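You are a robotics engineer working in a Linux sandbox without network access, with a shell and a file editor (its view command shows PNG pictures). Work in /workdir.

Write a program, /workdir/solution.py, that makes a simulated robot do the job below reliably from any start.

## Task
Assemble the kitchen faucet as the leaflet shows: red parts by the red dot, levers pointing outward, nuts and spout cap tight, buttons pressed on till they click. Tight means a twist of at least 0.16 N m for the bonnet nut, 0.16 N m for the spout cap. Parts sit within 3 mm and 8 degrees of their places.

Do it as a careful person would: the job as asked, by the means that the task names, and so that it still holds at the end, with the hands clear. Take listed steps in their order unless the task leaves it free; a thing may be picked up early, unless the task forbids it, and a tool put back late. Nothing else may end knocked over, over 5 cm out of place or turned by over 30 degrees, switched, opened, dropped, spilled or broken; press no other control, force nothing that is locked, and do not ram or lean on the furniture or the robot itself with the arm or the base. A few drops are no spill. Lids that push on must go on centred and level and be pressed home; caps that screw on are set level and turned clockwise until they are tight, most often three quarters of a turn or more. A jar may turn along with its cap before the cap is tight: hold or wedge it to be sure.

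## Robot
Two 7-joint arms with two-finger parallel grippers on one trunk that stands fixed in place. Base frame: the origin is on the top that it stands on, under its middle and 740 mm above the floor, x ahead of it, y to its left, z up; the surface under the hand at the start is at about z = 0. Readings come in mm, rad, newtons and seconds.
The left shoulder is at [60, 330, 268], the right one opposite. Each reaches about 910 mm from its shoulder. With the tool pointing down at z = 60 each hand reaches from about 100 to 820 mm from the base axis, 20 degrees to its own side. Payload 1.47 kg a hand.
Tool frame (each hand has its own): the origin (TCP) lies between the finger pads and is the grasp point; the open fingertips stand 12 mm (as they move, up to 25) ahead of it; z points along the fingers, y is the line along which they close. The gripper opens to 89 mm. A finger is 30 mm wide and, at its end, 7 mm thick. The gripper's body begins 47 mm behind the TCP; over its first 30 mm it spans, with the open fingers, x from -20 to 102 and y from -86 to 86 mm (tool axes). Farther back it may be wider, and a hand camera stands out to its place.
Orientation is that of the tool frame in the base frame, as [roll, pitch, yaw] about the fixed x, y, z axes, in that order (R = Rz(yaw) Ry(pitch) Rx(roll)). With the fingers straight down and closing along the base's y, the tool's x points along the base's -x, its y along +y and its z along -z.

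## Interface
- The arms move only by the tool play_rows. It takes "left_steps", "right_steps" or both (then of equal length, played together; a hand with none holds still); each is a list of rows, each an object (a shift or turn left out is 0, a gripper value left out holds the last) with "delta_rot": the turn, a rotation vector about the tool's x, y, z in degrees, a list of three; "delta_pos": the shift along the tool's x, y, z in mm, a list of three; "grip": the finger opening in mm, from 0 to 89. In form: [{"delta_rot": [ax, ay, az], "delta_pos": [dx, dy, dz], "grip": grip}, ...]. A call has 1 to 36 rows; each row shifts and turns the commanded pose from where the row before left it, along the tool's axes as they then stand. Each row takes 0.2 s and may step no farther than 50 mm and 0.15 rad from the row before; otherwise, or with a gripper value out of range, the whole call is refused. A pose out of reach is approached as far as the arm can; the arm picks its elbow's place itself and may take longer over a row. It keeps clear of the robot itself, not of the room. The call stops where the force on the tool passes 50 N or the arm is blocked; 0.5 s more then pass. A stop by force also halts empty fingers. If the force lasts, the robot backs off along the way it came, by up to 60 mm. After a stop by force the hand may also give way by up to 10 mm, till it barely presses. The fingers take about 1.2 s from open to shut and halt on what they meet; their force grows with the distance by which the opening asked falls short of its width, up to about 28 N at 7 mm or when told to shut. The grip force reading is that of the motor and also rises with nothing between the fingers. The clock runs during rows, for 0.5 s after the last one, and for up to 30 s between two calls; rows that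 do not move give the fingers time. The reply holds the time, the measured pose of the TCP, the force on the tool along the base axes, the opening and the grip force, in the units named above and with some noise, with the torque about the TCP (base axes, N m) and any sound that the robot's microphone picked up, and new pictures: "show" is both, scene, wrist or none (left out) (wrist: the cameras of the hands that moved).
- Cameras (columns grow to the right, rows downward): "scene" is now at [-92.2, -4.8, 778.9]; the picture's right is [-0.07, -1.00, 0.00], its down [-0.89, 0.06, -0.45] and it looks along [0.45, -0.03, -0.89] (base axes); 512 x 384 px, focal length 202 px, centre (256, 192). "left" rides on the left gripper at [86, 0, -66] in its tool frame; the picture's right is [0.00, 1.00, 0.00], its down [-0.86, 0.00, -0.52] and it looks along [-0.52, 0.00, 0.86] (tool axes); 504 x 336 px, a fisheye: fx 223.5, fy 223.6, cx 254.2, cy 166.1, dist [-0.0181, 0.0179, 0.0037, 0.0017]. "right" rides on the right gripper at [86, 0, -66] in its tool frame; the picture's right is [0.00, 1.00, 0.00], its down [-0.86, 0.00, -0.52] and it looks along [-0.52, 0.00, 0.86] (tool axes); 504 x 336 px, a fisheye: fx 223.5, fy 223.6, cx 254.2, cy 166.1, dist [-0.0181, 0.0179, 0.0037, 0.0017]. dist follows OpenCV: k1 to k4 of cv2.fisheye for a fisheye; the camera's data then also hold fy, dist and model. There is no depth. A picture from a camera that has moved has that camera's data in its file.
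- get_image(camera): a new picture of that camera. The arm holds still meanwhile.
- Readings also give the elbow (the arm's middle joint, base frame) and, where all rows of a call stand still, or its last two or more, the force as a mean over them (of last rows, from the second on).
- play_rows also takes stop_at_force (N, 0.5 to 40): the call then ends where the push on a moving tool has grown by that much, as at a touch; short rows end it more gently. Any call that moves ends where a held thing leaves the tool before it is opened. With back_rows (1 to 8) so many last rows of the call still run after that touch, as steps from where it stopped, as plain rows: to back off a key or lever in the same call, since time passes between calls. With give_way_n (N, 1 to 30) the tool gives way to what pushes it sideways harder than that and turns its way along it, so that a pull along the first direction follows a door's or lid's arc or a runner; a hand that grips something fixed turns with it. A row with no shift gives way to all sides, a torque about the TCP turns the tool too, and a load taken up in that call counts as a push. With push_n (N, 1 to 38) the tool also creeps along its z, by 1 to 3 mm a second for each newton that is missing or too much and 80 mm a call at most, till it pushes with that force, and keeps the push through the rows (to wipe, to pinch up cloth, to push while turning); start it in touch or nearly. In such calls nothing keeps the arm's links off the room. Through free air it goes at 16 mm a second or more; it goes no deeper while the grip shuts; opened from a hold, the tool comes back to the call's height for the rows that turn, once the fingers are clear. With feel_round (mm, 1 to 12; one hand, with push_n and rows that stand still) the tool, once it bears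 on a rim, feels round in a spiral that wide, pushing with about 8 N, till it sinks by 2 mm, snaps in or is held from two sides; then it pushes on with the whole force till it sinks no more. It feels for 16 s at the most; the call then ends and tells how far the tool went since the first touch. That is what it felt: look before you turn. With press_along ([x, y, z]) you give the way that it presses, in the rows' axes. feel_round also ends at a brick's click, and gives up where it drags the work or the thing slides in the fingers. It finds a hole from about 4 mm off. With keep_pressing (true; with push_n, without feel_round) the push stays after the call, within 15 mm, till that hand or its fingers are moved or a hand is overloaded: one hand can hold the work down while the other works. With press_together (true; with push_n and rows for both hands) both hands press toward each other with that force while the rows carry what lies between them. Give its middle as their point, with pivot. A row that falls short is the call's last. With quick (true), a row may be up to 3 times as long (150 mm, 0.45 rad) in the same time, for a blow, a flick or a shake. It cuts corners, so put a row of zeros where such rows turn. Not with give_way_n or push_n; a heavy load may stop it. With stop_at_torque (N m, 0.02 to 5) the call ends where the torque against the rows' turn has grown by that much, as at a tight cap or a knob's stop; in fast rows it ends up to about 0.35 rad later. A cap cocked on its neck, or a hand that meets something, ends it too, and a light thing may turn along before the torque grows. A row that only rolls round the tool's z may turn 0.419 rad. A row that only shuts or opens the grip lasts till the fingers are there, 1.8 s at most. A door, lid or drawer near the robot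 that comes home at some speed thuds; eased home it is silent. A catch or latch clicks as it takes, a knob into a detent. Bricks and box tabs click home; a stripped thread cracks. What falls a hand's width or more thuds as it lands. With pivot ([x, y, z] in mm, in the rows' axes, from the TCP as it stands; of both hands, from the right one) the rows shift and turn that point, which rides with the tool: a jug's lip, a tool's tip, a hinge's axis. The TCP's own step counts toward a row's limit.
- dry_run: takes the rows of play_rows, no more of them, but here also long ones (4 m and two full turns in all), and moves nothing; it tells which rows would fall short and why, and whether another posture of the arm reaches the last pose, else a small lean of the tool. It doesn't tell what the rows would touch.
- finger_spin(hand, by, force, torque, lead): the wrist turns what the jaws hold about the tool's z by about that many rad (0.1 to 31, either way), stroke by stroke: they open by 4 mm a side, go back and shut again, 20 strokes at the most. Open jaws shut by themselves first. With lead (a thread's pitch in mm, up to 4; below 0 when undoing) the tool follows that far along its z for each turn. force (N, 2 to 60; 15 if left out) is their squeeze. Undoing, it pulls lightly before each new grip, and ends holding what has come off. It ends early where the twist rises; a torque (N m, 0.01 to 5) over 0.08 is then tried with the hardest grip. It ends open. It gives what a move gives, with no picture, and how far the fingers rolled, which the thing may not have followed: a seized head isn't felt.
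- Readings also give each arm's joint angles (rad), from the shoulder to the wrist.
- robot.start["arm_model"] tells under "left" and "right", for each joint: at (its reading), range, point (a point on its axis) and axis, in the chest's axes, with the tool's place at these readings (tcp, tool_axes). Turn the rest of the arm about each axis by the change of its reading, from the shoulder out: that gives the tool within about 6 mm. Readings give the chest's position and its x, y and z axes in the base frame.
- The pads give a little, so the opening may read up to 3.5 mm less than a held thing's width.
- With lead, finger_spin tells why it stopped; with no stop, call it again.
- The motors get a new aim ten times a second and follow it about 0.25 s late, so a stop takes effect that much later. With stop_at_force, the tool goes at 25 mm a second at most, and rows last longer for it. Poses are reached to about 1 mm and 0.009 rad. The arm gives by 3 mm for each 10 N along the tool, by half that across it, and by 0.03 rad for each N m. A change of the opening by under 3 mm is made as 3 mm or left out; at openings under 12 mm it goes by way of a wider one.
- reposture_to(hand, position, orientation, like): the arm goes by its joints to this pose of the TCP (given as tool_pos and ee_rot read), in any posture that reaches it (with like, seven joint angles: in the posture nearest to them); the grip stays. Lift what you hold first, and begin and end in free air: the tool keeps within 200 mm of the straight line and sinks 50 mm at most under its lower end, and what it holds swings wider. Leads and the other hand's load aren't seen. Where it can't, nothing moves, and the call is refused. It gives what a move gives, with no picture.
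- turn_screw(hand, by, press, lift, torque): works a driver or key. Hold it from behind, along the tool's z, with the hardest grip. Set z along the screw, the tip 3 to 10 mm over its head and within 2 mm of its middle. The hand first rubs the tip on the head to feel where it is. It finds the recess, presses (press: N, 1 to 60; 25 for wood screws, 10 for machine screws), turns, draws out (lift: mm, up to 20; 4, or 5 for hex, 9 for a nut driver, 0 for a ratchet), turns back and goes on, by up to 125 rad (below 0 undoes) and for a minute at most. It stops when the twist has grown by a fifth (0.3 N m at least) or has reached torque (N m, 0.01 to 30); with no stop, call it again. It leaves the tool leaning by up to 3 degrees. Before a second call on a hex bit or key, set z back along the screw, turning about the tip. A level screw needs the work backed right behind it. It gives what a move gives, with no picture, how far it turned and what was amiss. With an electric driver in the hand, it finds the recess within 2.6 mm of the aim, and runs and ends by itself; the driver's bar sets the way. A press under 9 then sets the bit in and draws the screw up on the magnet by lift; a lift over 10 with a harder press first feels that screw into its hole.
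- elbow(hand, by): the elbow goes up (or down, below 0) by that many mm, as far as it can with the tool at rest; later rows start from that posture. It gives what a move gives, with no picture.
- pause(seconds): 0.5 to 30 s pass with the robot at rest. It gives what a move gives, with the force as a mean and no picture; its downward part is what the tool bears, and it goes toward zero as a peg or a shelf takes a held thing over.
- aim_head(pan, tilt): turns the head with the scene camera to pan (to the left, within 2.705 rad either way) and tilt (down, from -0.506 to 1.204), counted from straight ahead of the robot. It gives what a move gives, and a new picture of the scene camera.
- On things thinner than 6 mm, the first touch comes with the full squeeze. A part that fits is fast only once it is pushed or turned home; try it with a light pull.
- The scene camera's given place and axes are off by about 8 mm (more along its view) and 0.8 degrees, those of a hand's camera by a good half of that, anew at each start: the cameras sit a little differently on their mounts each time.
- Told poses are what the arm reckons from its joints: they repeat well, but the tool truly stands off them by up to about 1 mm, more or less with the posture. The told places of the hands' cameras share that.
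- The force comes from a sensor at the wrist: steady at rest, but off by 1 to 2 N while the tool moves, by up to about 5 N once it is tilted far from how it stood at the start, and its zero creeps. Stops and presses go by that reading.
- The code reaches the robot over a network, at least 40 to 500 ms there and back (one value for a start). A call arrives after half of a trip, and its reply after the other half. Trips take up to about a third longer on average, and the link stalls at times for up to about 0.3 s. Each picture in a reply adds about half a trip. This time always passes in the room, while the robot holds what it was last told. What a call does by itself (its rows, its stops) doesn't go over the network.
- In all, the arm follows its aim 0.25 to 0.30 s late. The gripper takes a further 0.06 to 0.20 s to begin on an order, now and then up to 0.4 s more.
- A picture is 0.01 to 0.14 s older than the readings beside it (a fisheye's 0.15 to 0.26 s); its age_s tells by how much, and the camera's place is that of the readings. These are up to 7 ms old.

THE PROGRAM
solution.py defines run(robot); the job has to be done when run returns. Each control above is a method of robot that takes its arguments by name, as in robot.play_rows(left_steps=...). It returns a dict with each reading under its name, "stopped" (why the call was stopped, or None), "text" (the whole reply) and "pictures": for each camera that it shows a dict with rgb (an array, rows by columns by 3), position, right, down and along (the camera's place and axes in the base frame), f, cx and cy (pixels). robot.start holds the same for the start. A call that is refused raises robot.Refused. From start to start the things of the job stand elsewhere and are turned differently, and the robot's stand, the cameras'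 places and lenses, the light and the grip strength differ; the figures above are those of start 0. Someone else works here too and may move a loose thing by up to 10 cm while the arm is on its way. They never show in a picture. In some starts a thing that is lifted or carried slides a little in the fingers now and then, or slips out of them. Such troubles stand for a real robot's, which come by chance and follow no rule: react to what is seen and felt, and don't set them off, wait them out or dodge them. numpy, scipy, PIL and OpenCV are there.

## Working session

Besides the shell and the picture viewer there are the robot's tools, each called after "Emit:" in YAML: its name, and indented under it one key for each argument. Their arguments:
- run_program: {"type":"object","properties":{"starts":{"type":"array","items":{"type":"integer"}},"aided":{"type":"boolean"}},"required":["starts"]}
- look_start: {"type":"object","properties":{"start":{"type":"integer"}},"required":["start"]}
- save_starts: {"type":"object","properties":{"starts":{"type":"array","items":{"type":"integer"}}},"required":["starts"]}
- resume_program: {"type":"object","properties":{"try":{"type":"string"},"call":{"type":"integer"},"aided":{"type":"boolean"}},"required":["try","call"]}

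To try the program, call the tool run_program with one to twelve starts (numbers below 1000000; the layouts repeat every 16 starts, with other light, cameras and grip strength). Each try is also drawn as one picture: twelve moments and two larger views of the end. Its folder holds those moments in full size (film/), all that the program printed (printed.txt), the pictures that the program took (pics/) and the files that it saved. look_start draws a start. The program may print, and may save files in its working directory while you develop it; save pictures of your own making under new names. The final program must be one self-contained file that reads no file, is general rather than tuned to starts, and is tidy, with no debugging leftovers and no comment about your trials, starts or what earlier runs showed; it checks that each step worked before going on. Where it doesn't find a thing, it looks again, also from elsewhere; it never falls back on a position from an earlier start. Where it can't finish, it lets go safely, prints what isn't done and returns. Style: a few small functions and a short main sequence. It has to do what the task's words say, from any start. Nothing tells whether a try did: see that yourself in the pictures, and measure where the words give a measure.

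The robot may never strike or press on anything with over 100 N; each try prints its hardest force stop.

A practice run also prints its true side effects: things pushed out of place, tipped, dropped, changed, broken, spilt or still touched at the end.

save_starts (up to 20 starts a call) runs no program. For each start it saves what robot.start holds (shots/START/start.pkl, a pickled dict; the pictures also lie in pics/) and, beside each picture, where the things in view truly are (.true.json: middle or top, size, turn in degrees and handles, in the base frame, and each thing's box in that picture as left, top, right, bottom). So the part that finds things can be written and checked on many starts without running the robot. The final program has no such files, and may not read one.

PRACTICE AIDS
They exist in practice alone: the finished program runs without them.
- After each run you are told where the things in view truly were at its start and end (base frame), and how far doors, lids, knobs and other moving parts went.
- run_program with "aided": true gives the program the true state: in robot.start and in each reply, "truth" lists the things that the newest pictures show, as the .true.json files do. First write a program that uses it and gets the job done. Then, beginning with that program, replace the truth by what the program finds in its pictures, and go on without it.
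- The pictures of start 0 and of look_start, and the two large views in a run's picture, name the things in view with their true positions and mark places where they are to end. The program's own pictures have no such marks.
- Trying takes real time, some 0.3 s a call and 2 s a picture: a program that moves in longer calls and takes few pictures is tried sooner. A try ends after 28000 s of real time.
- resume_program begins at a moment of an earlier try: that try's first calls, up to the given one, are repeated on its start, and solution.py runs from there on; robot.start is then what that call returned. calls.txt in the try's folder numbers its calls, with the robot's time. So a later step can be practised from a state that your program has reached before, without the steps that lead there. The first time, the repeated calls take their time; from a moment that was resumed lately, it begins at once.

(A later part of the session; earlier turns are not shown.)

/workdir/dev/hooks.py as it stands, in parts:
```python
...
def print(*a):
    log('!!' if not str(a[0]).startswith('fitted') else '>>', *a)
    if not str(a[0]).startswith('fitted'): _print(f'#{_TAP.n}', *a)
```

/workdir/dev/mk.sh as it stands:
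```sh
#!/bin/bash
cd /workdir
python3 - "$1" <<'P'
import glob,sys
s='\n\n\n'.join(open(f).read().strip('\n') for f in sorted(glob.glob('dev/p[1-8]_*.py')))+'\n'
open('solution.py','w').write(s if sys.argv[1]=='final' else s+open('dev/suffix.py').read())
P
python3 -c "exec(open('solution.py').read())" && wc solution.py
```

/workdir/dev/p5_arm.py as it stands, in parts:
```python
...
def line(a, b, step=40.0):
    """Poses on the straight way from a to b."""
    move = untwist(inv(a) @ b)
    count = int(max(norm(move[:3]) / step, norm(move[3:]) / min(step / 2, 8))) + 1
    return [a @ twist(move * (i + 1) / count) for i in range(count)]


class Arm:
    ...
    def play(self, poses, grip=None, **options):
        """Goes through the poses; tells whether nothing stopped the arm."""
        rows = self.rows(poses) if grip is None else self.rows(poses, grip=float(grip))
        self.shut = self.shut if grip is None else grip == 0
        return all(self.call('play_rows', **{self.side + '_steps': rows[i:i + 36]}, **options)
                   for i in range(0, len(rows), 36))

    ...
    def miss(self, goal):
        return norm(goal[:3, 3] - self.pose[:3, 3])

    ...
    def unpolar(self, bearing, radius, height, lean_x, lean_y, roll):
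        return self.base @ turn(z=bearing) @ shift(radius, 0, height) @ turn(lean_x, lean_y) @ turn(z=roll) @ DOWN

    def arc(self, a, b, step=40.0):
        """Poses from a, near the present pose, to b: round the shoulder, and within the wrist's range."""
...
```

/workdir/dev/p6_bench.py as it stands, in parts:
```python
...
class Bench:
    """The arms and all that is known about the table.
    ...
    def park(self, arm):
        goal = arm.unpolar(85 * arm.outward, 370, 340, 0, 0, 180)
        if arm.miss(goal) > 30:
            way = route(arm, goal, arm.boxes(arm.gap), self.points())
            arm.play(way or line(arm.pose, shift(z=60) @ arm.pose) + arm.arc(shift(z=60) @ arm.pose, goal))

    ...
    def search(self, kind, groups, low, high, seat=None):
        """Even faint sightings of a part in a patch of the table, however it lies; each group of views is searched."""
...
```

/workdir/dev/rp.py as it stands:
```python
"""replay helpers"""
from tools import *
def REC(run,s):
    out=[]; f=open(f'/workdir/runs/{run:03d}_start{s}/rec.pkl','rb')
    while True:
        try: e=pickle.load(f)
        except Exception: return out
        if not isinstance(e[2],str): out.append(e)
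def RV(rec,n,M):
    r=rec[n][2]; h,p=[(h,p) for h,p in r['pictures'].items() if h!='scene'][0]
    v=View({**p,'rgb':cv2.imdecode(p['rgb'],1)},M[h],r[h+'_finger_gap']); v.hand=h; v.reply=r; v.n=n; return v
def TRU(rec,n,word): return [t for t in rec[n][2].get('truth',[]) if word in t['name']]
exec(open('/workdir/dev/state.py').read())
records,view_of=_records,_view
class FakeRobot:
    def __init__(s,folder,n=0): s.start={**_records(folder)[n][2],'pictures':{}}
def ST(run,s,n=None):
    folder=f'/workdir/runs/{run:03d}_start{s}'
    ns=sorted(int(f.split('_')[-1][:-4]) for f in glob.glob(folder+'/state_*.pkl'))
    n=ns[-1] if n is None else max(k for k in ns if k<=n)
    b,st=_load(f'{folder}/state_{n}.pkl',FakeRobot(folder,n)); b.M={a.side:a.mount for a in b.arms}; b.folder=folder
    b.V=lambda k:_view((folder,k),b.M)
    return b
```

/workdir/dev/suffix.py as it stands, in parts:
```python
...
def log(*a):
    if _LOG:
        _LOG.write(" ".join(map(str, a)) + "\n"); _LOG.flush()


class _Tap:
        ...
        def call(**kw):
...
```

```bash
cd /workdir/dev; cat > t37.py <<'E'
from rp import *
import sys
for f in sorted(glob.glob('/workdir/runs/0[12]*_start*')):
    if not os.path.exists(f+'/rec.pkl'): continue
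    try: rec=records(f)
    except Exception as e: print(f,e); continue
    out=[];last=None;spin=[]
    for n,(name,kw,r) in enumerate(rec):
        if name=='finger_spin': spin.append(n)
        T=[t for t in r.get('truth',[]) if 'spout' in t['name'] and 'cap' not in t['name']]
        if T and abs(T[0]['centre'][0]-330)<8 and abs(T[0]['centre'][2]-114)<6:
            v=(T[0]['centre'][1],T[0]['yaw'],T[0]['centre'][2])
            if v!=last: out.append((n,)+v); last=v
    print(f[-13:],'spin',spin[-2:],out)
    records.__defaults__[0].clear()
E
sed -i '1a import os' t37.py; python3 t37.py
```

```text
ns/020_start0 spin [] []
ns/021_start0 spin [212, 439] [(395, -51.0, -89.0, 114.0), (396, -50.0, -90.0, 111.0), (424, -49.0, -91.0, 112.0), (429, -48.0, -92.0, 114.0)]
ns/021_start1 spin [213, 362] [(316, -50.0, -90.0, 115.0), (317, -50.0, -90.0, 111.0), (347, -49.0, -91.0, 112.0), (351, -49.0, -92.0, 112.0), (352, -49.0, -92.0, 114.0), (353, -48.0, -92.0, 114.0), (362, -48.0, -93.0, 114.0)]
ns/021_start3 spin [228, 392] [(344, -51.0, -90.0, 114.0), (345, -51.0, -89.0, 111.0), (377, -51.0, -90.0, 112.0), (382, -50.0, -91.0, 114.0), (392, -49.0, -91.0, 114.0)]
ns/021_start6 spin [243, 457] [(352, -51.0, -89.0, 114.0), (353, -50.0, -90.0, 111.0), (442, -49.0, -91.0, 112.0), (447, -48.0, -92.0, 114.0), (457, -48.0, -93.0, 114.0)]
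022_start1584 spin [] []
022_start1600 spin [] []
022_start1607 spin [] []
022_start1608 spin [] []
ns/022_start2 spin [166, 214] [(326, -155.0, -86.0, 114.0), (327, -155.0, -86.0, 111.0)]
ns/022_start4 spin [234, 397] [(351, 46.0, -86.0, 114.0), (352, 49.0, -89.0, 111.0), (382, 49.0, -90.0, 112.0), (387, 50.0, -91.0, 114.0), (397, 51.0, -91.0, 114.0)]
ns/022_start5 spin [301, 510] [(459, -5.0, -86.0, 114.0), (460, -5.0, -86.0, 112.0), (495, -4.0, -87.0, 112.0), (496, -4.0, -88.0, 112.0), (500, -3.0, -89.0, 114.0), (501, -2.0, -89.0, 114.0), (510, -1.0, -90.0, 114.0)]
ns/022_start9 spin [237, 290] [(480, -154.0, -86.0, 114.0), (481, -151.0, -89.0, 111.0)]
s/023_start11 spin [] []
s/023_start14 spin [] []
s/024_start11 spin [332, 390] []
s/024_start14 spin [270, 552] [(508, -1.0, -90.0, 113.0), (509, 0.0, -90.0, 111.0), (537, 0.0, -91.0, 112.0), (538, 1.0, -91.0, 112.0), (542, 1.0, -92.0, 114.0), (548, 2.0, -92.0, 114.0)]
```

```bash
cd /workdir/dev; sed -n 612,655p ../runs/024_start14/log.txt | cut -c1-300
```

```text
#524 t=1157 R insert>aim>look 1 {'show': 'wrist'} p=[399.4   0.9 180.1] yaw=150 F=[-0.3 -0.4 -0.8] Tz=0.03 g=39.6 
  = check_hold [0.1s] held [-1.  -0.1 31.7] lean 0.2 moved [ 0.2  0.2 -0.  -0.   0.1 -0. ] merit 0.39 cap at [400.4   0.9 164.5] yaw 120 lean 0 truth [400.0, 0.0, 165.0] yaw 16.0 tilt 0 err [ 0.4  0.9 -0.5]
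  = aim [0.2s] goal [399.5   1.2 147.9] part [400.3   0.7 116.2]
#525 t=1159 R insert>lower>move 4 {'stop_at_force': 6} p=[398.9   0.3 162.1] yaw=150 F=[ 0.  -0.2 -0.7] Tz=0.03 g=39.6 
#526 t=1161 R insert>lower>move 7 {'stop_at_force': 6} p=[399.    0.5 148.1] yaw=150 F=[ 0.2 -0.2  0.4] Tz=0.02 g=39.6 stopped in row 7 (right hand): the force on the tool changed by as much as was asked; the commanded pose now lies on the row's line, as far along as the tool got
  = lower [0.0s] True above goal [-0.3 -0.1  0.3]
#527 t=1164 R fit>screw>roll 11 {'stop_at_torque': 0.1} p=[400.   -1.4 147. ] yaw=-91 F=[ 2.1 -3.7  0.8] Tz=0.05 g=39.6 
#528 t=1166 R regrip>release>grip 1  p=[399.9  -1.4 146.9] yaw=-91 F=[ 0.4 -0.2 -0.3] Tz=0.03 g=54.5 
#529 t=1168 R screw>regrip>roll 11  p=[399.6   1.3 146.6] yaw=150 F=[ 0.4 -0.3 -0.4] Tz=0.03 g=54.5 
#530 t=1169 R screw>regrip>move 1  p=[399.4  -0.4 147. ] yaw=149 F=[ 0.3 -0.2  0. ] Tz=0.03 g=54.5 
#531 t=1171 R regrip>close_on>grip 1  p=[399.8  -0.  147.3] yaw=149 F=[0.4 0.1 0.6] Tz=0.03 g=39.1 
#532 t=1175 R fit>screw>roll 11 {'stop_at_torque': 0.1} p=[400.1  -0.2 146.1] yaw=-91 F=[ 0.  -0.1  0.2] Tz=0.04 g=39.1 
#533 t=1176 R regrip>release>grip 1  p=[400.1  -0.2 146.1] yaw=-91 F=[ 0.4 -0.4  0. ] Tz=0.04 g=53.3 
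#534 t=1179 R screw>regrip>roll 11  p=[400.   -0.5 146. ] yaw=150 F=[ 0.4 -0.5 -0.5] Tz=0.03 g=53.3 
#535 t=1180 R screw>regrip>move 1  p=[399.7   0.6 145.5] yaw=149 F=[ 0.2 -0.1 -0.3] Tz=0.03 g=53.3 
#536 t=1182 R regrip>close_on>grip 1  p=[398.9   0.6 145.8] yaw=149 F=[ 0.4 -0.2  0.1] Tz=0.04 g=39.1 
#537 t=1186 R fit>screw>roll 11 {'stop_at_torque': 0.1} p=[400.   -1.4 144.8] yaw=-91 F=[ 0.7 -4.4  1.2] Tz=0.06 g=39.1 
#538 t=1188 R regrip>release>grip 1  p=[400.   -1.4 144.7] yaw=-91 F=[ 0.  -0.1  0.1] Tz=0.03 g=53.3 
#539 t=1191 R screw>regrip>roll 11  p=[399.6   0.5 144.8] yaw=149 F=[ 0.  -0.6 -0.4] Tz=0.03 g=53.3 
#540 t=1192 R screw>regrip>move 1  p=[399.5  -0.7 144.8] yaw=149 F=[ 0.6 -0.6  0.1] Tz=0.03 g=53.3 
#541 t=1193 R regrip>close_on>grip 1  p=[400.  -0. 145.] yaw=149 F=[ 0.4 -0.3  0.1] Tz=0.01 g=39.6 
#542 t=1197 R fit>screw>roll 11 {'stop_at_torque': 0.1} p=[399.8  -0.4 144.1] yaw=-91 F=[ 0.7 -0.6  0.6] Tz=0.01 g=39.6 
#543 t=1198 R regrip>release>grip 1  p=[399.6  -0.4 143.9] yaw=-91 F=[ 0.4 -0.1  0.1] Tz=0.03 g=54.5 
#544 t=1201 R screw>regrip>roll 11  p=[400.    0.  143.7] yaw=149 F=[ 0.3 -0.1 -0.2] Tz=0.03 g=54.5 
#545 t=1202 R screw>regrip>move 1  p=[399.8   0.  144.1] yaw=149 F=[ 0.3 -0.4 -0.2] Tz=0.03 g=54.5 
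#546 t=1203 R regrip>close_on>grip 1  p=[399.4   0.1 144.1] yaw=149 F=[ 0.2 -0.7  0.3] Tz=0.06 g=39.1 
#547 t=1204 R fit>screw>roll 2 {'stop_at_torque': 0.1} p=[399.7   0.2 143.8] yaw=120 F=[ 0.9  0.1 -0.1] Tz=0.01 g=39.1 
#548 t=1206 R regrip>release>grip 1  p=[399.2  -0.2 143.5] yaw=120 F=[0.2 0.1 0. ] Tz=0.03 g=53.3 
#549 t=1206 R screw>regrip>roll 1  p=[399.3  -0.2 143.5] yaw=120 F=[0.3 0.  0. ] Tz=0.03 g=53.3 
#550 t=1207 R screw>regrip>move 1  p=[399.2   0.5 143.3] yaw=120 F=[ 0.3 -0.2  0.2] Tz=0.03 g=53.3 
#551 t=1209 R regrip>close_on>grip 1  p=[399.7   0.1 143.5] yaw=120 F=[ 1.2 -0.4  0.5] Tz=0.01 g=39.1 
#552 t=1225 R persist>fit>screw finger_spin {'by': 4.0, 'force': 60, 'torque': 0.25, 'lead': 1.6} p=[400.1  -0.1 143.1] yaw=30 F=[ 0.6 -0.3 -0.3] Tz=0.02 g=58.1 fingers rolled: 1.449 | strokes: 3 | stopped: the twist at the wrist rose to the torque asked for
#553 t=1226 R screw>press>move 1  p=[399.9   0.1 178. ] yaw=30 F=[ 0.1 -0.2 -0.2] Tz=0.02 g=58.1 
#554 t=1228 R screw>press>grip 1  p=[399.4   0.3 177.2] yaw=30 F=[ 0.2 -0.4 -0.1] Tz=0.03 g=0.0 
#555 t=1231 R screw>press>move 14 {'stop_at_force': 4} p=[399.7   0.7 167.7] yaw=30 F=[-0.1 -0.5  1.1] Tz=0.03 g=0.0 stopped in row 13 (right hand): the force on the tool changed by as much as was asked; the commanded pose now lies on the row's line, as far along as the tool got
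#556 t=1232 R screw>press>move 1  p=[399.6  -0.7 177.5] yaw=30 F=[ 0.4 -0.2  0.1] Tz=0.02 g=0.0 
  = press [0.0s] height -0.4
#557 t=1233 R inspect>release>grip 1  p=[399.5  -0.7 177.4] yaw=30 F=[ 0.4 -0.5 -0.1] Tz=0.02 g=14.9 
#558 t=1234 R fit>inspect>move 2  p=[399.5  -0.6 207.2] yaw=30 F=[ 0.1 -0.4  0. ] Tz=0.02 g=14.9 
#559 t=1235 R fit>inspect>grip 1  p=[399.5  -0.4 207.5] yaw=30 F=[ 0.3  0.1 -0.1] Tz=0.03 g=69.6 
#560 t=1236 R fit>inspect>look 1 {'show': 'wrist'} p=[399.5  -0.4 207.5] yaw=30 F=[0.1 0.  0. ] Tz=0.02 g=69.6 
  = inspect [0.2s] off seat [-0.1 -0.  -0.1  0.   0.  -0. ] merit 0.39 cap at [400.2   0.5 127.6] yaw -0 lean 0 truth [400.0, 0.0, 128.0] yaw 16.0 tilt 0 err [ 0.2  0.5 -0.4]
#561 t=1237 R fit>_spout>look 1 {'show': 'wrist'} p=[399.6  -0.4 207.5] yaw=30 F=[ 0.3  0.  -0.1] Tz=0.02 g=69.6 
    before [('swivel spout', [330.0, 2.0, 114.0], -92.0, 0), ('spout cap', [400.0, 0.0, 128.0], 16.0, 0)]
```

```bash
cd /workdir/dev; cat > exper.py <<'E'
def _startno(): return int(_os.getcwd().split('start')[-1])


def _experiment():
    def go(robot):
        bench = Bench(robot); R, L = bench.arms
        bench.park(L)
        def rep(T, like, tag):
            t = R.reply['time_s']
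            try:
                R.call('reposture_to', hand='right', position=T[:3, 3].tolist(), orientation=Rotation.from_matrix(T[:3, :3]).as_euler('xyz').tolist(), like=like)
                log('  OK', tag, like, '->', R.reply['right_joint angles'], round(R.reply['time_s'] - t, 1), 'miss', round(R.miss(T), 1))
            except robot.Refused as e:
                log('  NO', tag, like, e)
        ready = R.unpolar(0, 370, 380, 0, 0, 180)
        lean = R.unpolar(0, 520, 400, 0, -55, 180)
        fresh = [0, -0.4, 0, 2, 0, 1.5, 0]
        R.play(R.arc(R.pose, ready)); log(R.reply['right_joint angles'])
        rep(ready, fresh, 'fresh')
        for like in ([2.0, -1.2, -1.5, 2, -1.2, 1.5, 0], [-2.8, 0.5, 2.8, 2, 0, 1.5, 0], [0, -0.4, 0, 2, -2.8, -1.4, 2.8]):
            rep(ready, like, 'wind')
            rep(ready, fresh, 'back')
        R.play(R.arc(R.pose, lean)); log(R.reply['right_joint angles'])
        rep(lean, [0, -0.4, 0, 2, -2.8, -0.5, 2.8], 'flip')
        rep(ready, fresh, 'back to ready')
        rep(lean, [0, -0.4, 0, 2, -2.8, -0.5, 2.8], 'flip')
        R.play(line(R.pose, ready)); log(R.reply['right_joint angles'])
        rep(ready, fresh, 'back in place')
        rep(lean, fresh, 'back to lean')
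    return go
E
./mk.sh
```

```text
 1542  9340 73177 solution.py
```

Emit:
run_program:
  starts: [0]

```text
start 0: the program ran to its end; ended at 66 s after 18 calls; force stops 0; side effects: none; picture: runs/025_start0/film.png
truly, at the start (base frame, mm): hot cartridge middle [476.0, 135.0, 30.0], turned 133.0 degrees; bell cover middle [268.0, 302.0, 20.0], turned 67.0 degrees; lever handle middle [186.0, -110.0, 8.0], turned -4.0 degrees; cold cartridge middle [489.0, -53.0, 30.0], turned -104.0 degrees; bell cover middle [506.0, 253.0, 20.0], turned 169.0 degrees; lever handle middle [145.0, -169.0, 8.0], turned -169.0 degrees; spray diverter middle [419.0, 362.0, 14.0], turned -9.0 degrees; bearing ring middle [342.0, 343.0, 5.0], turned 91.0 degrees; swivel spout middle [375.0, -396.0, 29.0], turned 144.0 degrees; bonnet nut middle [173.0, 4.0, 8.0], turned -149.0 degrees; hot button middle [202.0, -262.0, 6.0], turned 75.0 degrees; bonnet nut middle [299.0, 65.0, 8.0], turned 24.0 degrees; cold button middle [178.0, -219.0, 6.0], turned -17.0 degrees; spout cap middle [339.0, -264.0, 16.0], turned 27.0 degrees; leaflet middle [654.0, -36.0, 133.0], turned -83.0 degrees
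truly, at the end (base frame, mm): hot cartridge middle [476.0, 135.0, 30.0], turned 133.0 degrees; bell cover middle [268.0, 302.0, 20.0], turned 67.0 degrees; lever handle middle [186.0, -110.0, 8.0], turned -4.0 degrees; cold cartridge middle [489.0, -53.0, 30.0], turned -104.0 degrees; bell cover middle [506.0, 253.0, 20.0], turned 169.0 degrees; lever handle middle [145.0, -169.0, 8.0], turned -169.0 degrees; spray diverter middle [419.0, 362.0, 14.0], turned -9.0 degrees; bearing ring middle [342.0, 343.0, 5.0], turned 91.0 degrees; swivel spout middle [375.0, -396.0, 29.0], turned 144.0 degrees; bonnet nut middle [173.0, 4.0, 8.0], turned -149.0 degrees; hot button middle [202.0, -262.0, 6.0], turned 75.0 degrees; bonnet nut middle [299.0, 65.0, 8.0], turned 24.0 degrees; cold button middle [178.0, -219.0, 6.0], turned -17.0 degrees; spout cap middle [339.0, -264.0, 16.0], turned 27.0 degrees; leaflet middle [654.0, -36.0, 133.0], turned -83.0 degrees
#18 cpu 1 mem 102 calls 18
```

```bash
cut -c1-330 /workdir/runs/025_start0/log.txt
```

```text
#2 t=8 L go>park 36  p=[ 91.3 697.5 385.2] yaw=86 F=[ 0.2 -0.1 -0.1] Tz=0.0 g=88.8 
#3 t=9 L go>park 3  p=[ 91.  697.4 339.5] yaw=85 F=[0.  0.3 0. ] Tz=-0.01 g=88.8 
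#4 t=15 R go 23  p=[ 430.5 -330.3  381.2] yaw=-0 F=[-0.1  0.2  0.1] Tz=0.0 g=88.8 
[0.255, -0.356, -0.202, 1.948, -0.066, 1.543, 0.068]
#5 t=16 R go>rep reposture_to {'position': [430.0, -330.0, 380.0], 'orientation': [3.141592653589793, 2.220446049250313e-16, -2.220446049250313e-16], 'like': [0, -0.4, 0, 2, 0, 1.5, 0]} p=[ 430.  -330.4  380. ] yaw=0 F=[ 0.1 -0.2  0.1] Tz=0.0 g=88.8 
  OK fresh [0, -0.4, 0, 2, 0, 1.5, 0] -> [-0.003, -0.349, 0.0, 1.955, 0.003, 1.536, -0.005] 1.3 miss 0.4
#6 t=18 R go>rep reposture_to {'position': [430.0, -330.0, 380.0], 'orientation': [3.141592653589793, 2.220446049250313e-16, -2.220446049250313e-16], 'like': [2.0, -1.2, -1.5, 2, -1.2, 1.5, 0]} p=[ 430.3 -329.9  380.1] yaw=0 F=[-0.2  0.  -0.1] Tz=0.0 g=88.8 
  OK wind [2.0, -1.2, -1.5, 2, -1.2, 1.5, 0] -> [1.471, -0.82, -0.887, 1.906, -0.623, 1.785, 0.621] 2.5 miss 0.5
#7 t=21 R go>rep reposture_to {'position': [430.0, -330.0, 380.0], 'orientation': [3.141592653589793, 2.220446049250313e-16, -2.220446049250313e-16], 'like': [0, -0.4, 0, 2, 0, 1.5, 0]} p=[ 430.3 -329.7  380.4] yaw=-0 F=[ 0.1 -0.1  0. ] Tz=0.0 g=88.8 
  OK back [0, -0.4, 0, 2, 0, 1.5, 0] -> [0.0, -0.349, 0.0, 1.955, 0.0, 1.536, 0.003] 2.6 miss 0.8
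#8 t=25 R go>rep reposture_to {'position': [430.0, -330.0, 380.0], 'orientation': [3.141592653589793, 2.220446049250313e-16, -2.220446049250313e-16], 'like': [-2.8, 0.5, 2.8, 2, 0, 1.5, 0]} p=[ 429.6 -329.5  380.4] yaw=0 F=[ 0.3  0.2 -0.2] Tz=0.0 g=88.8 
  OK wind [-2.8, 0.5, 2.8, 2, 0, 1.5, 0] -> [-2.637, 0.387, 2.752, 1.953, -0.143, 1.548, 0.145] 4.2 miss 1.2
#9 t=29 R go>rep reposture_to {'position': [430.0, -330.0, 380.0], 'orientation': [3.141592653589793, 2.220446049250313e-16, -2.220446049250313e-16], 'like': [0, -0.4, 0, 2, 0, 1.5, 0]} p=[ 430.1 -330.7  379.6] yaw=-0 F=[ 0.1  0.1 -0.1] Tz=0.0 g=88.8 
  OK back [0, -0.4, 0, 2, 0, 1.5, 0] -> [-0.003, -0.349, 0.002, 1.957, 0.0, 1.534, 0.0] 4.1 miss 0.6
#10 t=36 R go>rep reposture_to {'position': [430.0, -330.0, 380.0], 'orientation': [3.141592653589793, 2.220446049250313e-16, -2.220446049250313e-16], 'like': [0, -0.4, 0, 2, -2.8, -1.4, 2.8]} p=[ 429.6 -330.4  380.1] yaw=-0 F=[ 0.1  0.2 -0.4] Tz=0.0 g=88.8 
  OK wind [0, -0.4, 0, 2, -2.8, -1.4, 2.8] -> [0.681, 0.251, -0.888, 1.388, -2.948, -1.595, 2.957] 6.2 miss 0.8
#11 t=41 R go>rep reposture_to {'position': [430.0, -330.0, 380.0], 'orientation': [3.141592653589793, 2.220446049250313e-16, -2.220446049250313e-16], 'like': [0, -0.4, 0, 2, 0, 1.5, 0]} p=[ 430.1 -329.6  380.5] yaw=-0 F=[-0.4  0.  -0.3] Tz=-0.01 g=88.8 
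  OK back [0, -0.4, 0, 2, 0, 1.5, 0] -> [0.007, -0.349, -0.003, 1.953, -0.002, 1.538, 0.003] 5.3 miss 1.0
#12 t=43 R go 7  p=[ 580.  -330.6  399.3] yaw=-0 F=[-0.9 -0.7 -0.2] Tz=0.11 g=88.8 
[0.01, -0.407, -0.012, 2.424, 0.003, 0.169, -0.007]
#13 t=47 R go>rep reposture_to {'position': [580.0, -330.0, 400.0], 'orientation': [3.141592653589793, -0.959931088596881, -2.220446049250313e-16], 'like': [0, -0.4, 0, 2, -2.8, -0.5, 2.8]} p=[ 579.9 -330.3  399.7] yaw=0 F=[-1.2 -0.9 -0.6] Tz=0.14 g=88.8 
  OK flip [0, -0.4, 0, 2, -2.8, -0.5, 2.8] -> [-0.681, -0.168, 0.539, 1.834, -2.791, -0.515, 2.817] 4.1 miss 0.5
#14 t=52 R go>rep reposture_to {'position': [430.0, -330.0, 380.0], 'orientation': [3.141592653589793, 2.220446049250313e-16, -2.220446049250313e-16], 'like': [0, -0.4, 0, 2, 0, 1.5, 0]} p=[ 429.8 -330.1  379.8] yaw=-0 F=[ 0.3  0.4 -0.1] Tz=-0.01 g=88.8 
  OK back to ready [0, -0.4, 0, 2, 0, 1.5, 0] -> [0.003, -0.351, -0.002, 1.957, -0.002, 1.536, 0.003] 4.6 miss 0.6
#15 t=56 R go>rep reposture_to {'position': [580.0, -330.0, 400.0], 'orientation': [3.141592653589793, -0.959931088596881, -2.220446049250313e-16], 'like': [0, -0.4, 0, 2, -2.8, -0.5, 2.8]} p=[ 580.  -330.1  400.1] yaw=0 F=[-1.  -0.7 -0.7] Tz=0.12 g=88.8 
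  OK flip [0, -0.4, 0, 2, -2.8, -0.5, 2.8] -> [-0.686, -0.171, 0.541, 1.836, -2.779, -0.513, 2.805] 4.2 miss 0.5
#16 t=58 R go 7  p=[ 430.3 -330.3  379.8] yaw=0 F=[-0.1 -0.2  0.1] Tz=0.0 g=88.8 
[-2.203, -0.438, 1.731, 1.41, -2.707, -1.649, 2.723]
#17 t=64 R go>rep reposture_to {'position': [430.0, -330.0, 380.0], 'orientation': [3.141592653589793, 2.220446049250313e-16, -2.220446049250313e-16], 'like': [0, -0.4, 0, 2, 0, 1.5, 0]} p=[ 430.2 -329.7  380. ] yaw=-0 F=[0.3 0.3 0. ] Tz=0.0 g=88.8 
  OK back in place [0, -0.4, 0, 2, 0, 1.5, 0] -> [-0.017, -0.349, 0.016, 1.955, 0.003, 1.536, 0.0] 5.3 miss 0.6
#18 t=66 R go>rep reposture_to {'position': [580.0, -330.0, 400.0], 'orientation': [3.141592653589793, -0.959931088596881, -2.220446049250313e-16], 'like': [0, -0.4, 0, 2, 0, 1.5, 0]} p=[ 579.6 -330.2  400.1] yaw=-0 F=[-1.1 -0.3 -0.9] Tz=0.08 g=88.8 
  OK back to lean [0, -0.4, 0, 2, 0, 1.5, 0] -> [-0.862, -0.579, 0.794, 2.334, 1.07, 0.4, -0.778] 2.2 miss 0.8
!! cpu 1 mem 102 calls 18
```

```bash
cd /workdir/runs; grep -H "= check_hold" 02[1-4]*/log.txt | python3 -c "
import sys,re
import numpy as np
for l in sys.stdin:
    m=re.search(r'moved \[([^\]]*)\]',l)
    if m and np.abs(np.array(m.group(1).split(),float)).max()>2: print(l.strip()[:290])
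"; grep -c "= check_hold" 02[1-4]*/log.txt
```

```text
021_start0/log.txt:  = check_hold [0.1s] held [ 0.3  0.  36.3] lean 2.0 moved [ 1.  -0.3  2.2  0.5  1.9  0. ] merit 0.61 bell at [269.4 303.   77.1] yaw 0 lean 2 truth [268.0, 302.0, 75.0] yaw 67.0 tilt 0 err [1.4 1.  2.1]
021_start0/log.txt:  = check_hold [0.1s] held [-1.1  0.  46.2] lean 4.7 moved [-0.8 -0.  -1.9 -0.  -4.7  0. ] merit 0.38 diverter at [416.7 362.1  62.5] yaw 0 lean 5 truth [418.0, 361.0, 65.0] yaw -9.0 tilt 0 err [-1.3  1.1 -2.5]
021_start1/log.txt:  = check_hold [0.1s] held [ 0.7  0.  36. ] lean 2.4 moved [ 0.2  0.7  1.7 -2.3  0.6 -0. ] merit 0.59 bell at [242.  311.   76.9] yaw -0 lean 3 truth [242.0, 310.0, 75.0] yaw -61.0 tilt 0 err [-0.   1.   1.9]
021_start1/log.txt:  = check_hold [0.1s] held [ 5.8  0.  32.7] lean 22.8 moved [-2.8 -4.9 -2.1 -1.9  1.1  0. ] merit 0.74 red button at [ 141.7 -174.2   61.8] yaw -0 lean 2 truth [145.0, -169.0, 64.0] yaw -57.0 tilt 0 err [-3.3 -5.2 -2.2]
021_start3/log.txt:  = check_hold [0.1s] held [ 8.5  0.  34.5] lean 32.9 moved [-7.2 -1.9 -1.8 -0.6  2.1  0. ] merit 0.69 red button at [ 203.9 -299.8   53.3] yaw -0 lean 2 truth [213.0, -297.0, 55.0] yaw -139.0 tilt 0 err [-9.1 -2.8 -1.7]
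021_start6/log.txt:  = check_hold [0.1s] held [ 1.1  0.  66.2] lean 0.8 moved [ 0.  -1.3 -3.3 -0.8 -0.   0. ] merit 0.60 blue cartridge at [488.4 271.8  72.3] yaw 100 lean 1 truth [487.0, 271.0, 71.0] yaw -170.0 tilt 2 err [1.4 0.8 1.3]
021_start6/log.txt:  = check_hold [0.1s] held [-1.6  0.1 31.9] lean 2.1 moved [-1.3  0.8 -4.4  1.   1.6  0. ] merit 0.64 nut at [ 399.7 -152.1  137.5] yaw 60 lean 2 truth [400.0, -152.0, 139.0] yaw 60.0 tilt 1 err [-0.3 -0.1 -1.5]
021_start6/log.txt:  = check_hold [0.1s] held [-0.3  0.  35.9] lean 2.7 moved [-0.1 -0.1  2.2 -1.9  1.9 -0. ] merit 0.65 bell at [266.7 -84.   76.7] yaw -0 lean 2 truth [266.0, -85.0, 75.0] yaw -112.0 tilt 0 err [0.7 1.  1.7]
021_start6/log.txt:  = check_hold [0.1s] held [ 9.   0.  34.4] lean 33.5 moved [-4.9 -4.9 -2.  -1.1  1.1  0. ] merit 0.75 blue button at [ 168.5 -217.6   53.5] yaw 0 lean 2 truth [174.0, -213.0, 55.0] yaw 22.0 tilt 0 err [-5.5 -4.6 -1.5]
022_start1600/log.txt:  = check_hold [0.1s] held [ 0.  -0.  36.2] lean 2.9 moved [ 0.6 -0.2  1.7  0.7  2.8  0. ] merit 0.63 bell at [269.8 303.   77.1] yaw 0 lean 3 truth [268.0, 303.0, 75.0] yaw 67.0 tilt 0 err [1.8 0.  2.1]
022_start1600/log.txt:  = check_hold [0.1s] held [ 0.5  0.  45.4] lean 5.1 moved [ 0.8 -0.  -0.6 -0.  -5.1  0. ] merit 0.45 diverter at [418.4 362.2  63.6] yaw 0 lean 5 truth [419.0, 362.0, 65.0] yaw -9.0 tilt 0 err [-0.6  0.2 -1.4]
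022_start1607/log.txt:  = check_hold [0.1s] held [-1.5 -0.  45.9] lean 4.0 moved [-0.2 -0.4 -1.1  3.4 -2.  -0. ] merit 0.56 diverter at [208.8 -95.8  62.1] yaw -0 lean 4 truth [209.0, -94.0, 64.0] yaw -171.0 tilt 0 err [-0.2 -1.8 -1.9]
022_start1608/log.txt:  = check_hold [0.1s] held [ 0.9 -0.  44.8] lean 4.7 moved [ 0.3  0.5 -1.1  4.1 -2.4 -0. ] merit 0.31 diverter at [343.1 129.4  64.2] yaw -0 lean 5
022_start1608/log.txt:  = check_hold [0.2s] held [16.7 -0.  31.9] lean 30.9 moved [ 0.4 -0.4 -0.4  2.9  2.9 -0. ] merit 0.50 lever at [ 130.1 -480.4   51.5] yaw -11 lean 4
022_start1608/log.txt:  = check_hold [0.1s] held [ 5.6 -0.  34.5] lean 22.6 moved [-6.2  3.6 -3.3  1.2  2.1  0. ] merit 0.69 red button at [ 232.9 -426.2   59.7] yaw -0 lean 3
022_start1608/log.txt:  = check_hold [0.1s] held [-2.  -0.  31.2] lean 5.6 moved [-1.5  1.5 -3.4 -4.  -4.  -0. ] merit 0.42 red button at [ 319.3 -445.1   70.9] yaw 7 lean 5
022_start2/log.txt:  = check_hold [0.1s] held [ 0.8 -0.  45.2] lean 5.9 moved [ 0.8  1.3 -0.4  5.1 -2.9  0. ] merit 0.29 diverter at [271.2  50.9  63.1] yaw 0 lean 6 truth [271.0, 51.0, 64.0] yaw 156.0 tilt 0 err [ 0.2 -0.1 -0.9]
022_start5/log.txt:  = check_hold [0.1s] held [-0.6 -0.  36.7] lean 3.5 moved [-0.3 -0.1  1.8 -0.9  3.4  0. ] merit 0.60 bell at [282.3 369.7  75.7] yaw -0 lean 3 truth [282.0, 370.0, 74.0] yaw 93.0 tilt 0 err [ 0.3 -0.3  1.7]
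022_start5/log.txt:  = check_hold [0.1s] held [-0.2  0.  43.6] lean 1.9 moved [ 0.7  0.2 -6.8  0.4 -1.6 -0. ] merit 0.58 bell at [399.6 101.1 149.8] yaw -45 lean 2 truth [399.0, 102.0, 148.0] yaw 45.0 tilt 3 err [ 0.6 -0.9  1.8]
022_start5/log.txt:  = check_hold [0.1s] held [ 0.5  0.  41.2] lean 1.6 moved [ 0.5  0.3 -4.4  0.1 -0.1 -0. ] merit 0.64 bell at [ 399.4 -102.6  150.8] yaw -75 lean 0 truth [399.0, -102.0, 149.0] yaw -120.0 tilt 2 err [ 0.4 -0.6  1.8]
022_start9/log.txt:  = check_hold [0.1s] held [-1.1  0.  65.6] lean 0.6 moved [ 0.   0.6 -3.2  0.6 -0.   0. ] merit 0.53 red cartridge at [332.5 329.5  71.9] yaw 109 lean 0 truth [333.0, 329.0, 72.0] yaw 19.0 tilt 0 err [-0.5  0.5 -0.1]
022_start9/log.txt:  = check_hold [0.1s] held [-0.1 -0.  35.1] lean 2.5 moved [ 0.4 -0.3  2.6  1.3  2.2  0. ] merit 0.68 bell at [284.3 162.3  77.1] yaw 0 lean 2 truth [283.0, 162.0, 75.0] yaw -137.0 tilt 0 err [1.3 0.3 2.1]
022_start9/log.txt:  = check_hold [0.1s] held [-6.1 -0.  46.4] lean 5.2 moved [ 0.5 -0.  -1.9  0.   5.2  0. ] merit 0.41 diverter at [328.4   0.1  61.6] yaw 0 lean 5 truth [327.0, 0.0, 63.0] yaw -33.0 tilt 0 err [ 1.4  0.1 -1.4]
024_start11/log.txt:  = check_hold [0.1s] held [-3.1  0.  67.5] lean 1.4 moved [ 0.   3.3 -5.4 -1.4  0.  -0. ] merit 0.46 red cartridge at [400.2  57.  127.9] yaw 0 lean 1 truth [400.0, 52.0, 133.0] yaw 92.0 tilt 1 err [ 0.2  5.  -5.1]
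024_start11/log.txt:  = check_hold [0.1s] held [ 1.  -0.  44.1] lean 5.6 moved [ 1.  -1.  -0.3 -4.  -4.  -0. ] merit 0.35 diverter at [497.6  20.1  58.8] yaw 1 lean 6 truth [497.0, 20.0, 59.0] yaw 136.0 tilt 0 err [ 0.6  0.1 -0.2]
024_start11/log.txt:  = check_hold [0.1s] held [10.1 -0.  53.8] lean 7.4 moved [  5.7  -5.7 -10.6  -1.3  -1.3  -0. ] merit 0.31 diverter at [407.5 -53.2 146.2] yaw 15 lean 1 truth [400.0, -49.0, 157.0] yaw 150.0 tilt 6 err [  7.5  -4.2 -10.8]
024_start11/log.txt:  = check_hold [0.1s] held [-0.6 -0.  45.5] lean 4.7 moved [-6.8  6.8  9.6  2.   2.   0. ] merit 0.37 diverter at [393.3 -45.2 166.6] yaw 15 lean 3 truth [394.0, -46.0, 168.0] yaw 150.0 tilt 7 err [-0.7  0.8 -1.4]
024_start11/log.txt:  = check_hold [0.1s] held [ 7.8 -0.  55.5] lean 5.5 moved [  5.3  -5.3 -10.7  -0.6  -0.6   0. ] merit 0.30 diverter at [407.3 -53.8 145.7] yaw 15 lean 1 truth [401.0, -51.0, 158.0] yaw 151.0 tilt 5 err [  6.3  -2.8 -12.3]
024_start11/log.txt:  = check_hold [0.1s] held [92.5 -5.4 89.7] lean 40.0 moved [ 15.1  20.5 -15.5   2.7  -6.3  -5.7] merit 0.23 spout at [ 434.6 -427.    53.9] yaw 118 lean 78 truth [438.0, -423.0, 47.0] yaw -151.0 tilt 59 err [-3.4 -4.   6.9]
024_start11/log.txt:  = check_hold [0.1s] held [109.5  -7.4  70.5] lean 66.7 moved [-1.1  8.4 -3.   2.3 -1.4 -4.9] merit 0.47 spout at [ 434.  -430.5   63.5] yaw 129 lean 91 truth [430.0, -430.0, 64.0] yaw 69.0 tilt 93 err [ 4.  -0.5 -0.5]
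024_start11/log.txt:  = check_hold [0.2s] held [53.4 -7.7 14.8] lean 96.6 moved [ 1.6  2.4  0.8 -2.4  0.   5.2] merit 0.32 spout at [ 435.  -426.8   54.3] yaw 162 lean 95 truth [435.0, -428.0, 66.0] yaw 95.0 tilt 93 err [ -0.    1.2 -11.7]
024_start11/log.txt:  = check_hold [0.1s] held [50.9 -7.4 33.1] lean 75.6 moved [ 5.4  6.7  0.6  0.8 -0.5 -1.7] merit 0.42 spout at [ 432.3 -432.5   61.5] yaw 164 lean 92 truth [437.0, -434.0, 66.0] yaw 90.0 tilt 92 err [-4.7  1.5 -4.5]
024_start11/log.txt:  = check_hold [0.1s] held [99.8 -7.4  7.1] lean 106.2 moved [-5.7  0.8 -2.4  1.6  1.  -3.4] merit 0.41 spout at [ 442.  -404.3   68.5] yaw 158 lean 98 truth [436.0, -406.0, 66.0] yaw 108.0 tilt 90 err [6.  1.7 2.5]
024_start11/log.txt:  = check_hold [0.2s] held [ 68.   -7.4 -11.3] lean 114.0 moved [ 1.2  2.5  1.3  0.8  0.5 -1.8] merit 0.36 spout at [ 446.7 -403.4   64.8] yaw 159 lean 100 truth [446.0, -404.0, 64.0] yaw 100.0 tilt 92 err [0.7 0.6 0.8]
024_start11/log.txt:  = check_hold [0.3s] held [49.2  0.  29.2] lean 82.1 moved [ 0.   0.9 -1.9 -2.1  0.  -0. ] merit 0.39 spout at [ 447.3 -407.    63.6] yaw 159 lean 92 truth [446.0, -409.0, 66.0] yaw 90.0 tilt 93 err [ 1.3  2.  -2.4]
024_start14/log.txt:  = check_hold [0.1s] held [-0.3 -0.  46.3] lean 5.8 moved [-0.2 -0.2 -1.5  4.1 -4.1  0. ] merit 0.32 diverter at [ 237.2 -116.6   57.1] yaw -0 lean 6 truth [238.0, -116.0, 59.0] yaw -37.0 tilt 0 err [-0.8 -0.6 -1.9]
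021_start0/log.txt:46
021_start1/log.txt:41
021_start3/log.txt:50
021_start6/log.txt:43
022_start1584/log.txt:0
022_start1600/log.txt:13
022_start1607/log.txt:13
022_start1608/log.txt:16
022_start2/log.txt:29
022_start4/log.txt:52
022_start5/log.txt:34
022_start9/log.txt:34
023_start11/log.txt:0
023_start14/log.txt:0
024_start11/log.txt:47
024_start14/log.txt:38
```

```bash
cd /workdir/dev; cat tools.py | head -60; grep -n -B1 "= check_hold.*diverter" ../runs/024_start1[14]/log.txt | cut -c1-250 | grep -v "^--"
```

```text
import pickle,glob,time,sys
for f in ('p1_geo','p2_view','p3_things','p4_find','p5_arm','p6_bench','p7_take','p8_fit'): exec(open(f'/workdir/dev/{f}.py').read())
np.set_printoptions(precision=2,suppress=True,linewidth=200)
def mount(x): return twist(np.r_[x[:3],np.degrees(np.array(x[3:])/100)])
M0=pickle.load(open('/workdir/dev/M0.pkl','rb'))
def LV(f,M=M0):
    r=pickle.load(open(f if f[0]=='/' else f'/workdir/runs/{f}.pkl','rb')); h,p=list(r['pictures'].items())[0]
    v=View(p,M[h],r.get(h+'_finger_gap',89)); v.hand=h; v.reply=r; return v
def draw(v,items,size=360,zoom=None,centre=None,text='',others=()):
    pts=[v.project(T,v.outline(s,T,others)[:,0]) for s,T in items]
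    allp=np.concatenate(pts) if pts else np.zeros((0,2))
    if centre is None: centre=(allp.min(0)+allp.max(0))/2 if len(allp) else np.array([252,168])
    if zoom is None: zoom=min(8,np.min(size/(np.ptp(allp,axis=0)+16))) if len(allp) else 1
    w,h=(size,size) if np.isscalar(size) else size
    A=np.array([[-zoom,0,w/2+zoom*centre[0]],[0,-zoom,h/2+zoom*centre[1]]])
    im=cv2.warpAffine(np.ascontiguousarray(v.picture['rgb']),A,(w,h),flags=cv2.INTER_CUBIC)
    for u in allp@A[:,:2].T+A[:,2]: cv2.circle(im,(int(u[0]*16),int(u[1]*16)),12,(0,255,0),-1,cv2.LINE_AA,4)
    cv2.putText(im,text,(3,14),0,0.45,(255,255,0),1)
    return im
def grid(ims,cols,out='/workdir/dev/m.png'):
    ims=list(ims)
    while len(ims)%cols: ims.append(ims[0]*0)
    cv2.imwrite(out,np.vstack([np.hstack(ims[i:i+cols]) for i in range(0,len(ims),cols)])[...,::-1])
def dimfit(make,d0,groups,sig=1.5,reaches=(3,2,1.5,1.2),cams=None):
    """make(d)->list of lofts; groups: list of [T,views,spread]; cams: dict hand->mount to be refined"""
    keys=list(d0); d=dict(d0); keys=[k for k in keys if not k.startswith('_')]
    for reach in reaches:
        S=Shape(*make(d)); rows=[]
        dS=[]
        for k in keys:
            dS.append(Shape(*make({**d,k:d[k]+1e-5})).edges)
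            if dS[-1].shape!=S.edges.shape: dS[-1]=Shape(*make({**d,k:d[k]-1e-5})).edges; dS[-1]=2*S.edges-dS[-1]
        D=np.array([(e[:,0]-S.edges[:,0])/1e-5 for e in dS]).reshape(len(keys),-1,3)
        from scipy.spatial import cKDTree
        tree=cKDTree(S.edges[:,:2].reshape(-1,6))
        obs=[]
        for g,(T,views,spread) in enumerate(groups):
            for v in views:
                e=v.outline(S,T); idx=tree.query(e.reshape(-1,6))[1]
                obs.append((g,v,e,D[:,idx],nearest_edges(v,T,e,reach)))
        nk=len(keys); hands=list(cams or [])
        base={h:cams[h].copy() for h in hands}
        def poses(x): return [shift(*T[:3,3])@twist(x[nk+6*g:nk+6*g+6]*np.array(s))@shift(*-T[:3,3])@T for g,(T,_,s) in enumerate(groups)]
        def f(x):
            Ts=poses(x); out=[x*0.3]
            for i,h in enumerate(hands): cams[h][:]=base[h]@twist(x[len(x)-6*i-6:len(x)-6*i]*[3,3,3,.5,.5,.5])
            for g,v,e,Dg,(uv,n,w) in obs:
                m=((v.project(Ts[g],e[:,0]+np.tensordot(x[:nk]*sig,Dg,1))-uv)*n).sum(1)
                out.append(m*np.sqrt(w/(1+abs(m)*4/reach)**1.5))
            return np.concatenate(out)
        x=least_squares(f,np.zeros(nk+6*len(groups)+6*len(hands)),max_nfev=10).x; f(x)
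        for k,dx in zip(keys,x): d[k]+=dx*sig
        for g,T in zip(groups,poses(x)): g[0]=T
    print({k:round(float(v),2) for k,v in d.items()})
    return Shape(*make(d))
def rundir(s): return f'/workdir/runs/{"007" if s<4 else "008"}_start{s}/'
def SV(s):
    M={'left':np.eye(4),'right':np.eye(4)}
    return [LV(rundir(s)+f'sv_{h}{i}.pkl',M) for h in ('right','left') for i in range(7)]
def TR(s): return [t for k,t in sorted(pickle.load(open(rundir(s)+'truth.pkl','rb')).items(),key=lambda kv:kv[0][1][1])]
../runs/024_start11/log.txt-559-#484 t=1073 L fit>lift>look 1 {'show': 'wrist'} p=[497.2  19.8  89.5] yaw=-44 F=[-0.1 -0.1  0.7] Tz=0.04 g=18.7 
../runs/024_start11/log.txt:560:  = check_hold [0.1s] held [ 1.  -0.  44.1] lean 5.6 moved [ 1.  -1.  -0.3 -4.  -4.  -0. ] merit 0.35 diverter at [497.6  20.1  58.8] yaw 1 lean 6 truth [497.0, 20.0, 59.0] yaw 136.0 tilt 0 err [ 0.6  0.1 -0.2]
../runs/024_start11/log.txt-562-#487 t=1077 L insert>aim>look 1 {'show': 'wrist'} p=[403.1 -51.1 187.4] yaw=-30 F=[-0.6  0.1  0.7] Tz=0.03 g=18.7 
../runs/024_start11/log.txt:563:  = check_hold [0.1s] held [10.1 -0.  53.8] lean 7.4 moved [  5.7  -5.7 -10.6  -1.3  -1.3  -0. ] merit 0.31 diverter at [407.5 -53.2 146.2] yaw 15 lean 1 truth [400.0, -49.0, 157.0] yaw 150.0 tilt 6 err [  7.5  -4.2 -1
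../runs/024_start11/log.txt-565-#489 t=1079 L insert>aim>look 1 {'show': 'wrist'} p=[397.5 -48.3 198.5] yaw=-30 F=[-0.6  0.1  0.6] Tz=0.02 g=18.7 
../runs/024_start11/log.txt:566:  = check_hold [0.1s] held [-0.6 -0.  45.5] lean 4.7 moved [-6.8  6.8  9.6  2.   2.   0. ] merit 0.37 diverter at [393.3 -45.2 166.6] yaw 15 lean 3 truth [394.0, -46.0, 168.0] yaw 150.0 tilt 7 err [-0.7  0.8 -1.4]
../runs/024_start11/log.txt-568-#491 t=1082 L insert>aim>look 1 {'show': 'wrist'} p=[404.  -52.7 188. ] yaw=-30 F=[-0.5 -0.1  0.9] Tz=0.04 g=18.7 
../runs/024_start11/log.txt:569:  = check_hold [0.1s] held [ 7.8 -0.  55.5] lean 5.5 moved [  5.3  -5.3 -10.7  -0.6  -0.6   0. ] merit 0.30 diverter at [407.3 -53.8 145.7] yaw 15 lean 1 truth [401.0, -51.0, 158.0] yaw 151.0 tilt 5 err [  6.3  -2.8 -1
../runs/024_start11/log.txt-571-#493 t=1084 L insert>aim>look 1 {'show': 'wrist'} p=[397.8 -48.3 199.4] yaw=-30 F=[-0.4 -0.1  0.4] Tz=0.04 g=18.7 
../runs/024_start11/log.txt:572:  = check_hold [0.1s] held [ 8.1  0.  55.5] lean 5.5 moved [ 0.2 -0.2 -0.  -0.  -0.   0. ] merit 0.15 diverter at [400.8 -49.7 156.9] yaw 15 lean 1 truth [395.0, -47.0, 169.0] yaw 150.0 tilt 5 err [  5.8  -2.7 -12.1]
../runs/024_start14/log.txt-415-#351 t=738 R fit>lift>look 1 {'show': 'wrist'} p=[273.9 148.8  70.9] yaw=137 F=[-0.3  0.1 -1. ] Tz=0.0 g=18.7 
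../runs/024_start14/log.txt:416:  = check_hold [0.1s] held [ 9.8 -0.1 40.3] lean 40.1 moved [-0.1  0.6 -0.5  0.1  0.  -0. ] merit 0.48 diverter at [262.8 166.2  48.5] yaw 41 lean 80 truth [263.0, 165.0, 48.0] yaw 37.0 tilt 78 err [-0.2  1.2  0.5]
../runs/024_start14/log.txt-450-#383 t=840 R fit>lift>look 1 {'show': 'wrist'} p=[ 238.5 -116.2   90. ] yaw=45 F=[ 0.  -0.1 -0.8] Tz=0.03 g=18.7 
../runs/024_start14/log.txt:451:  = check_hold [0.1s] held [-0.3 -0.  46.3] lean 5.8 moved [-0.2 -0.2 -1.5  4.1 -4.1  0. ] merit 0.32 diverter at [ 237.2 -116.6   57.1] yaw -0 lean 6 truth [238.0, -116.0, 59.0] yaw -37.0 tilt 0 err [-0.8 -0.6 -1.9]
../runs/024_start14/log.txt-453-#386 t=844 R insert>aim>look 1 {'show': 'wrist'} p=[403.4   3.1 189.2] yaw=45 F=[-0.3 -0.1 -0.9] Tz=0.03 g=18.7 
../runs/024_start14/log.txt:454:  = check_hold [0.1s] held [-0.3  0.  46.3] lean 5.8 moved [-0. -0.  0.  0. -0. -0.] merit 0.29 diverter at [400.2   0.5 157. ] yaw -0 lean 0 truth [401.0, 1.0, 159.0] yaw -37.0 tilt 6 err [-0.8 -0.5 -2. ]
```

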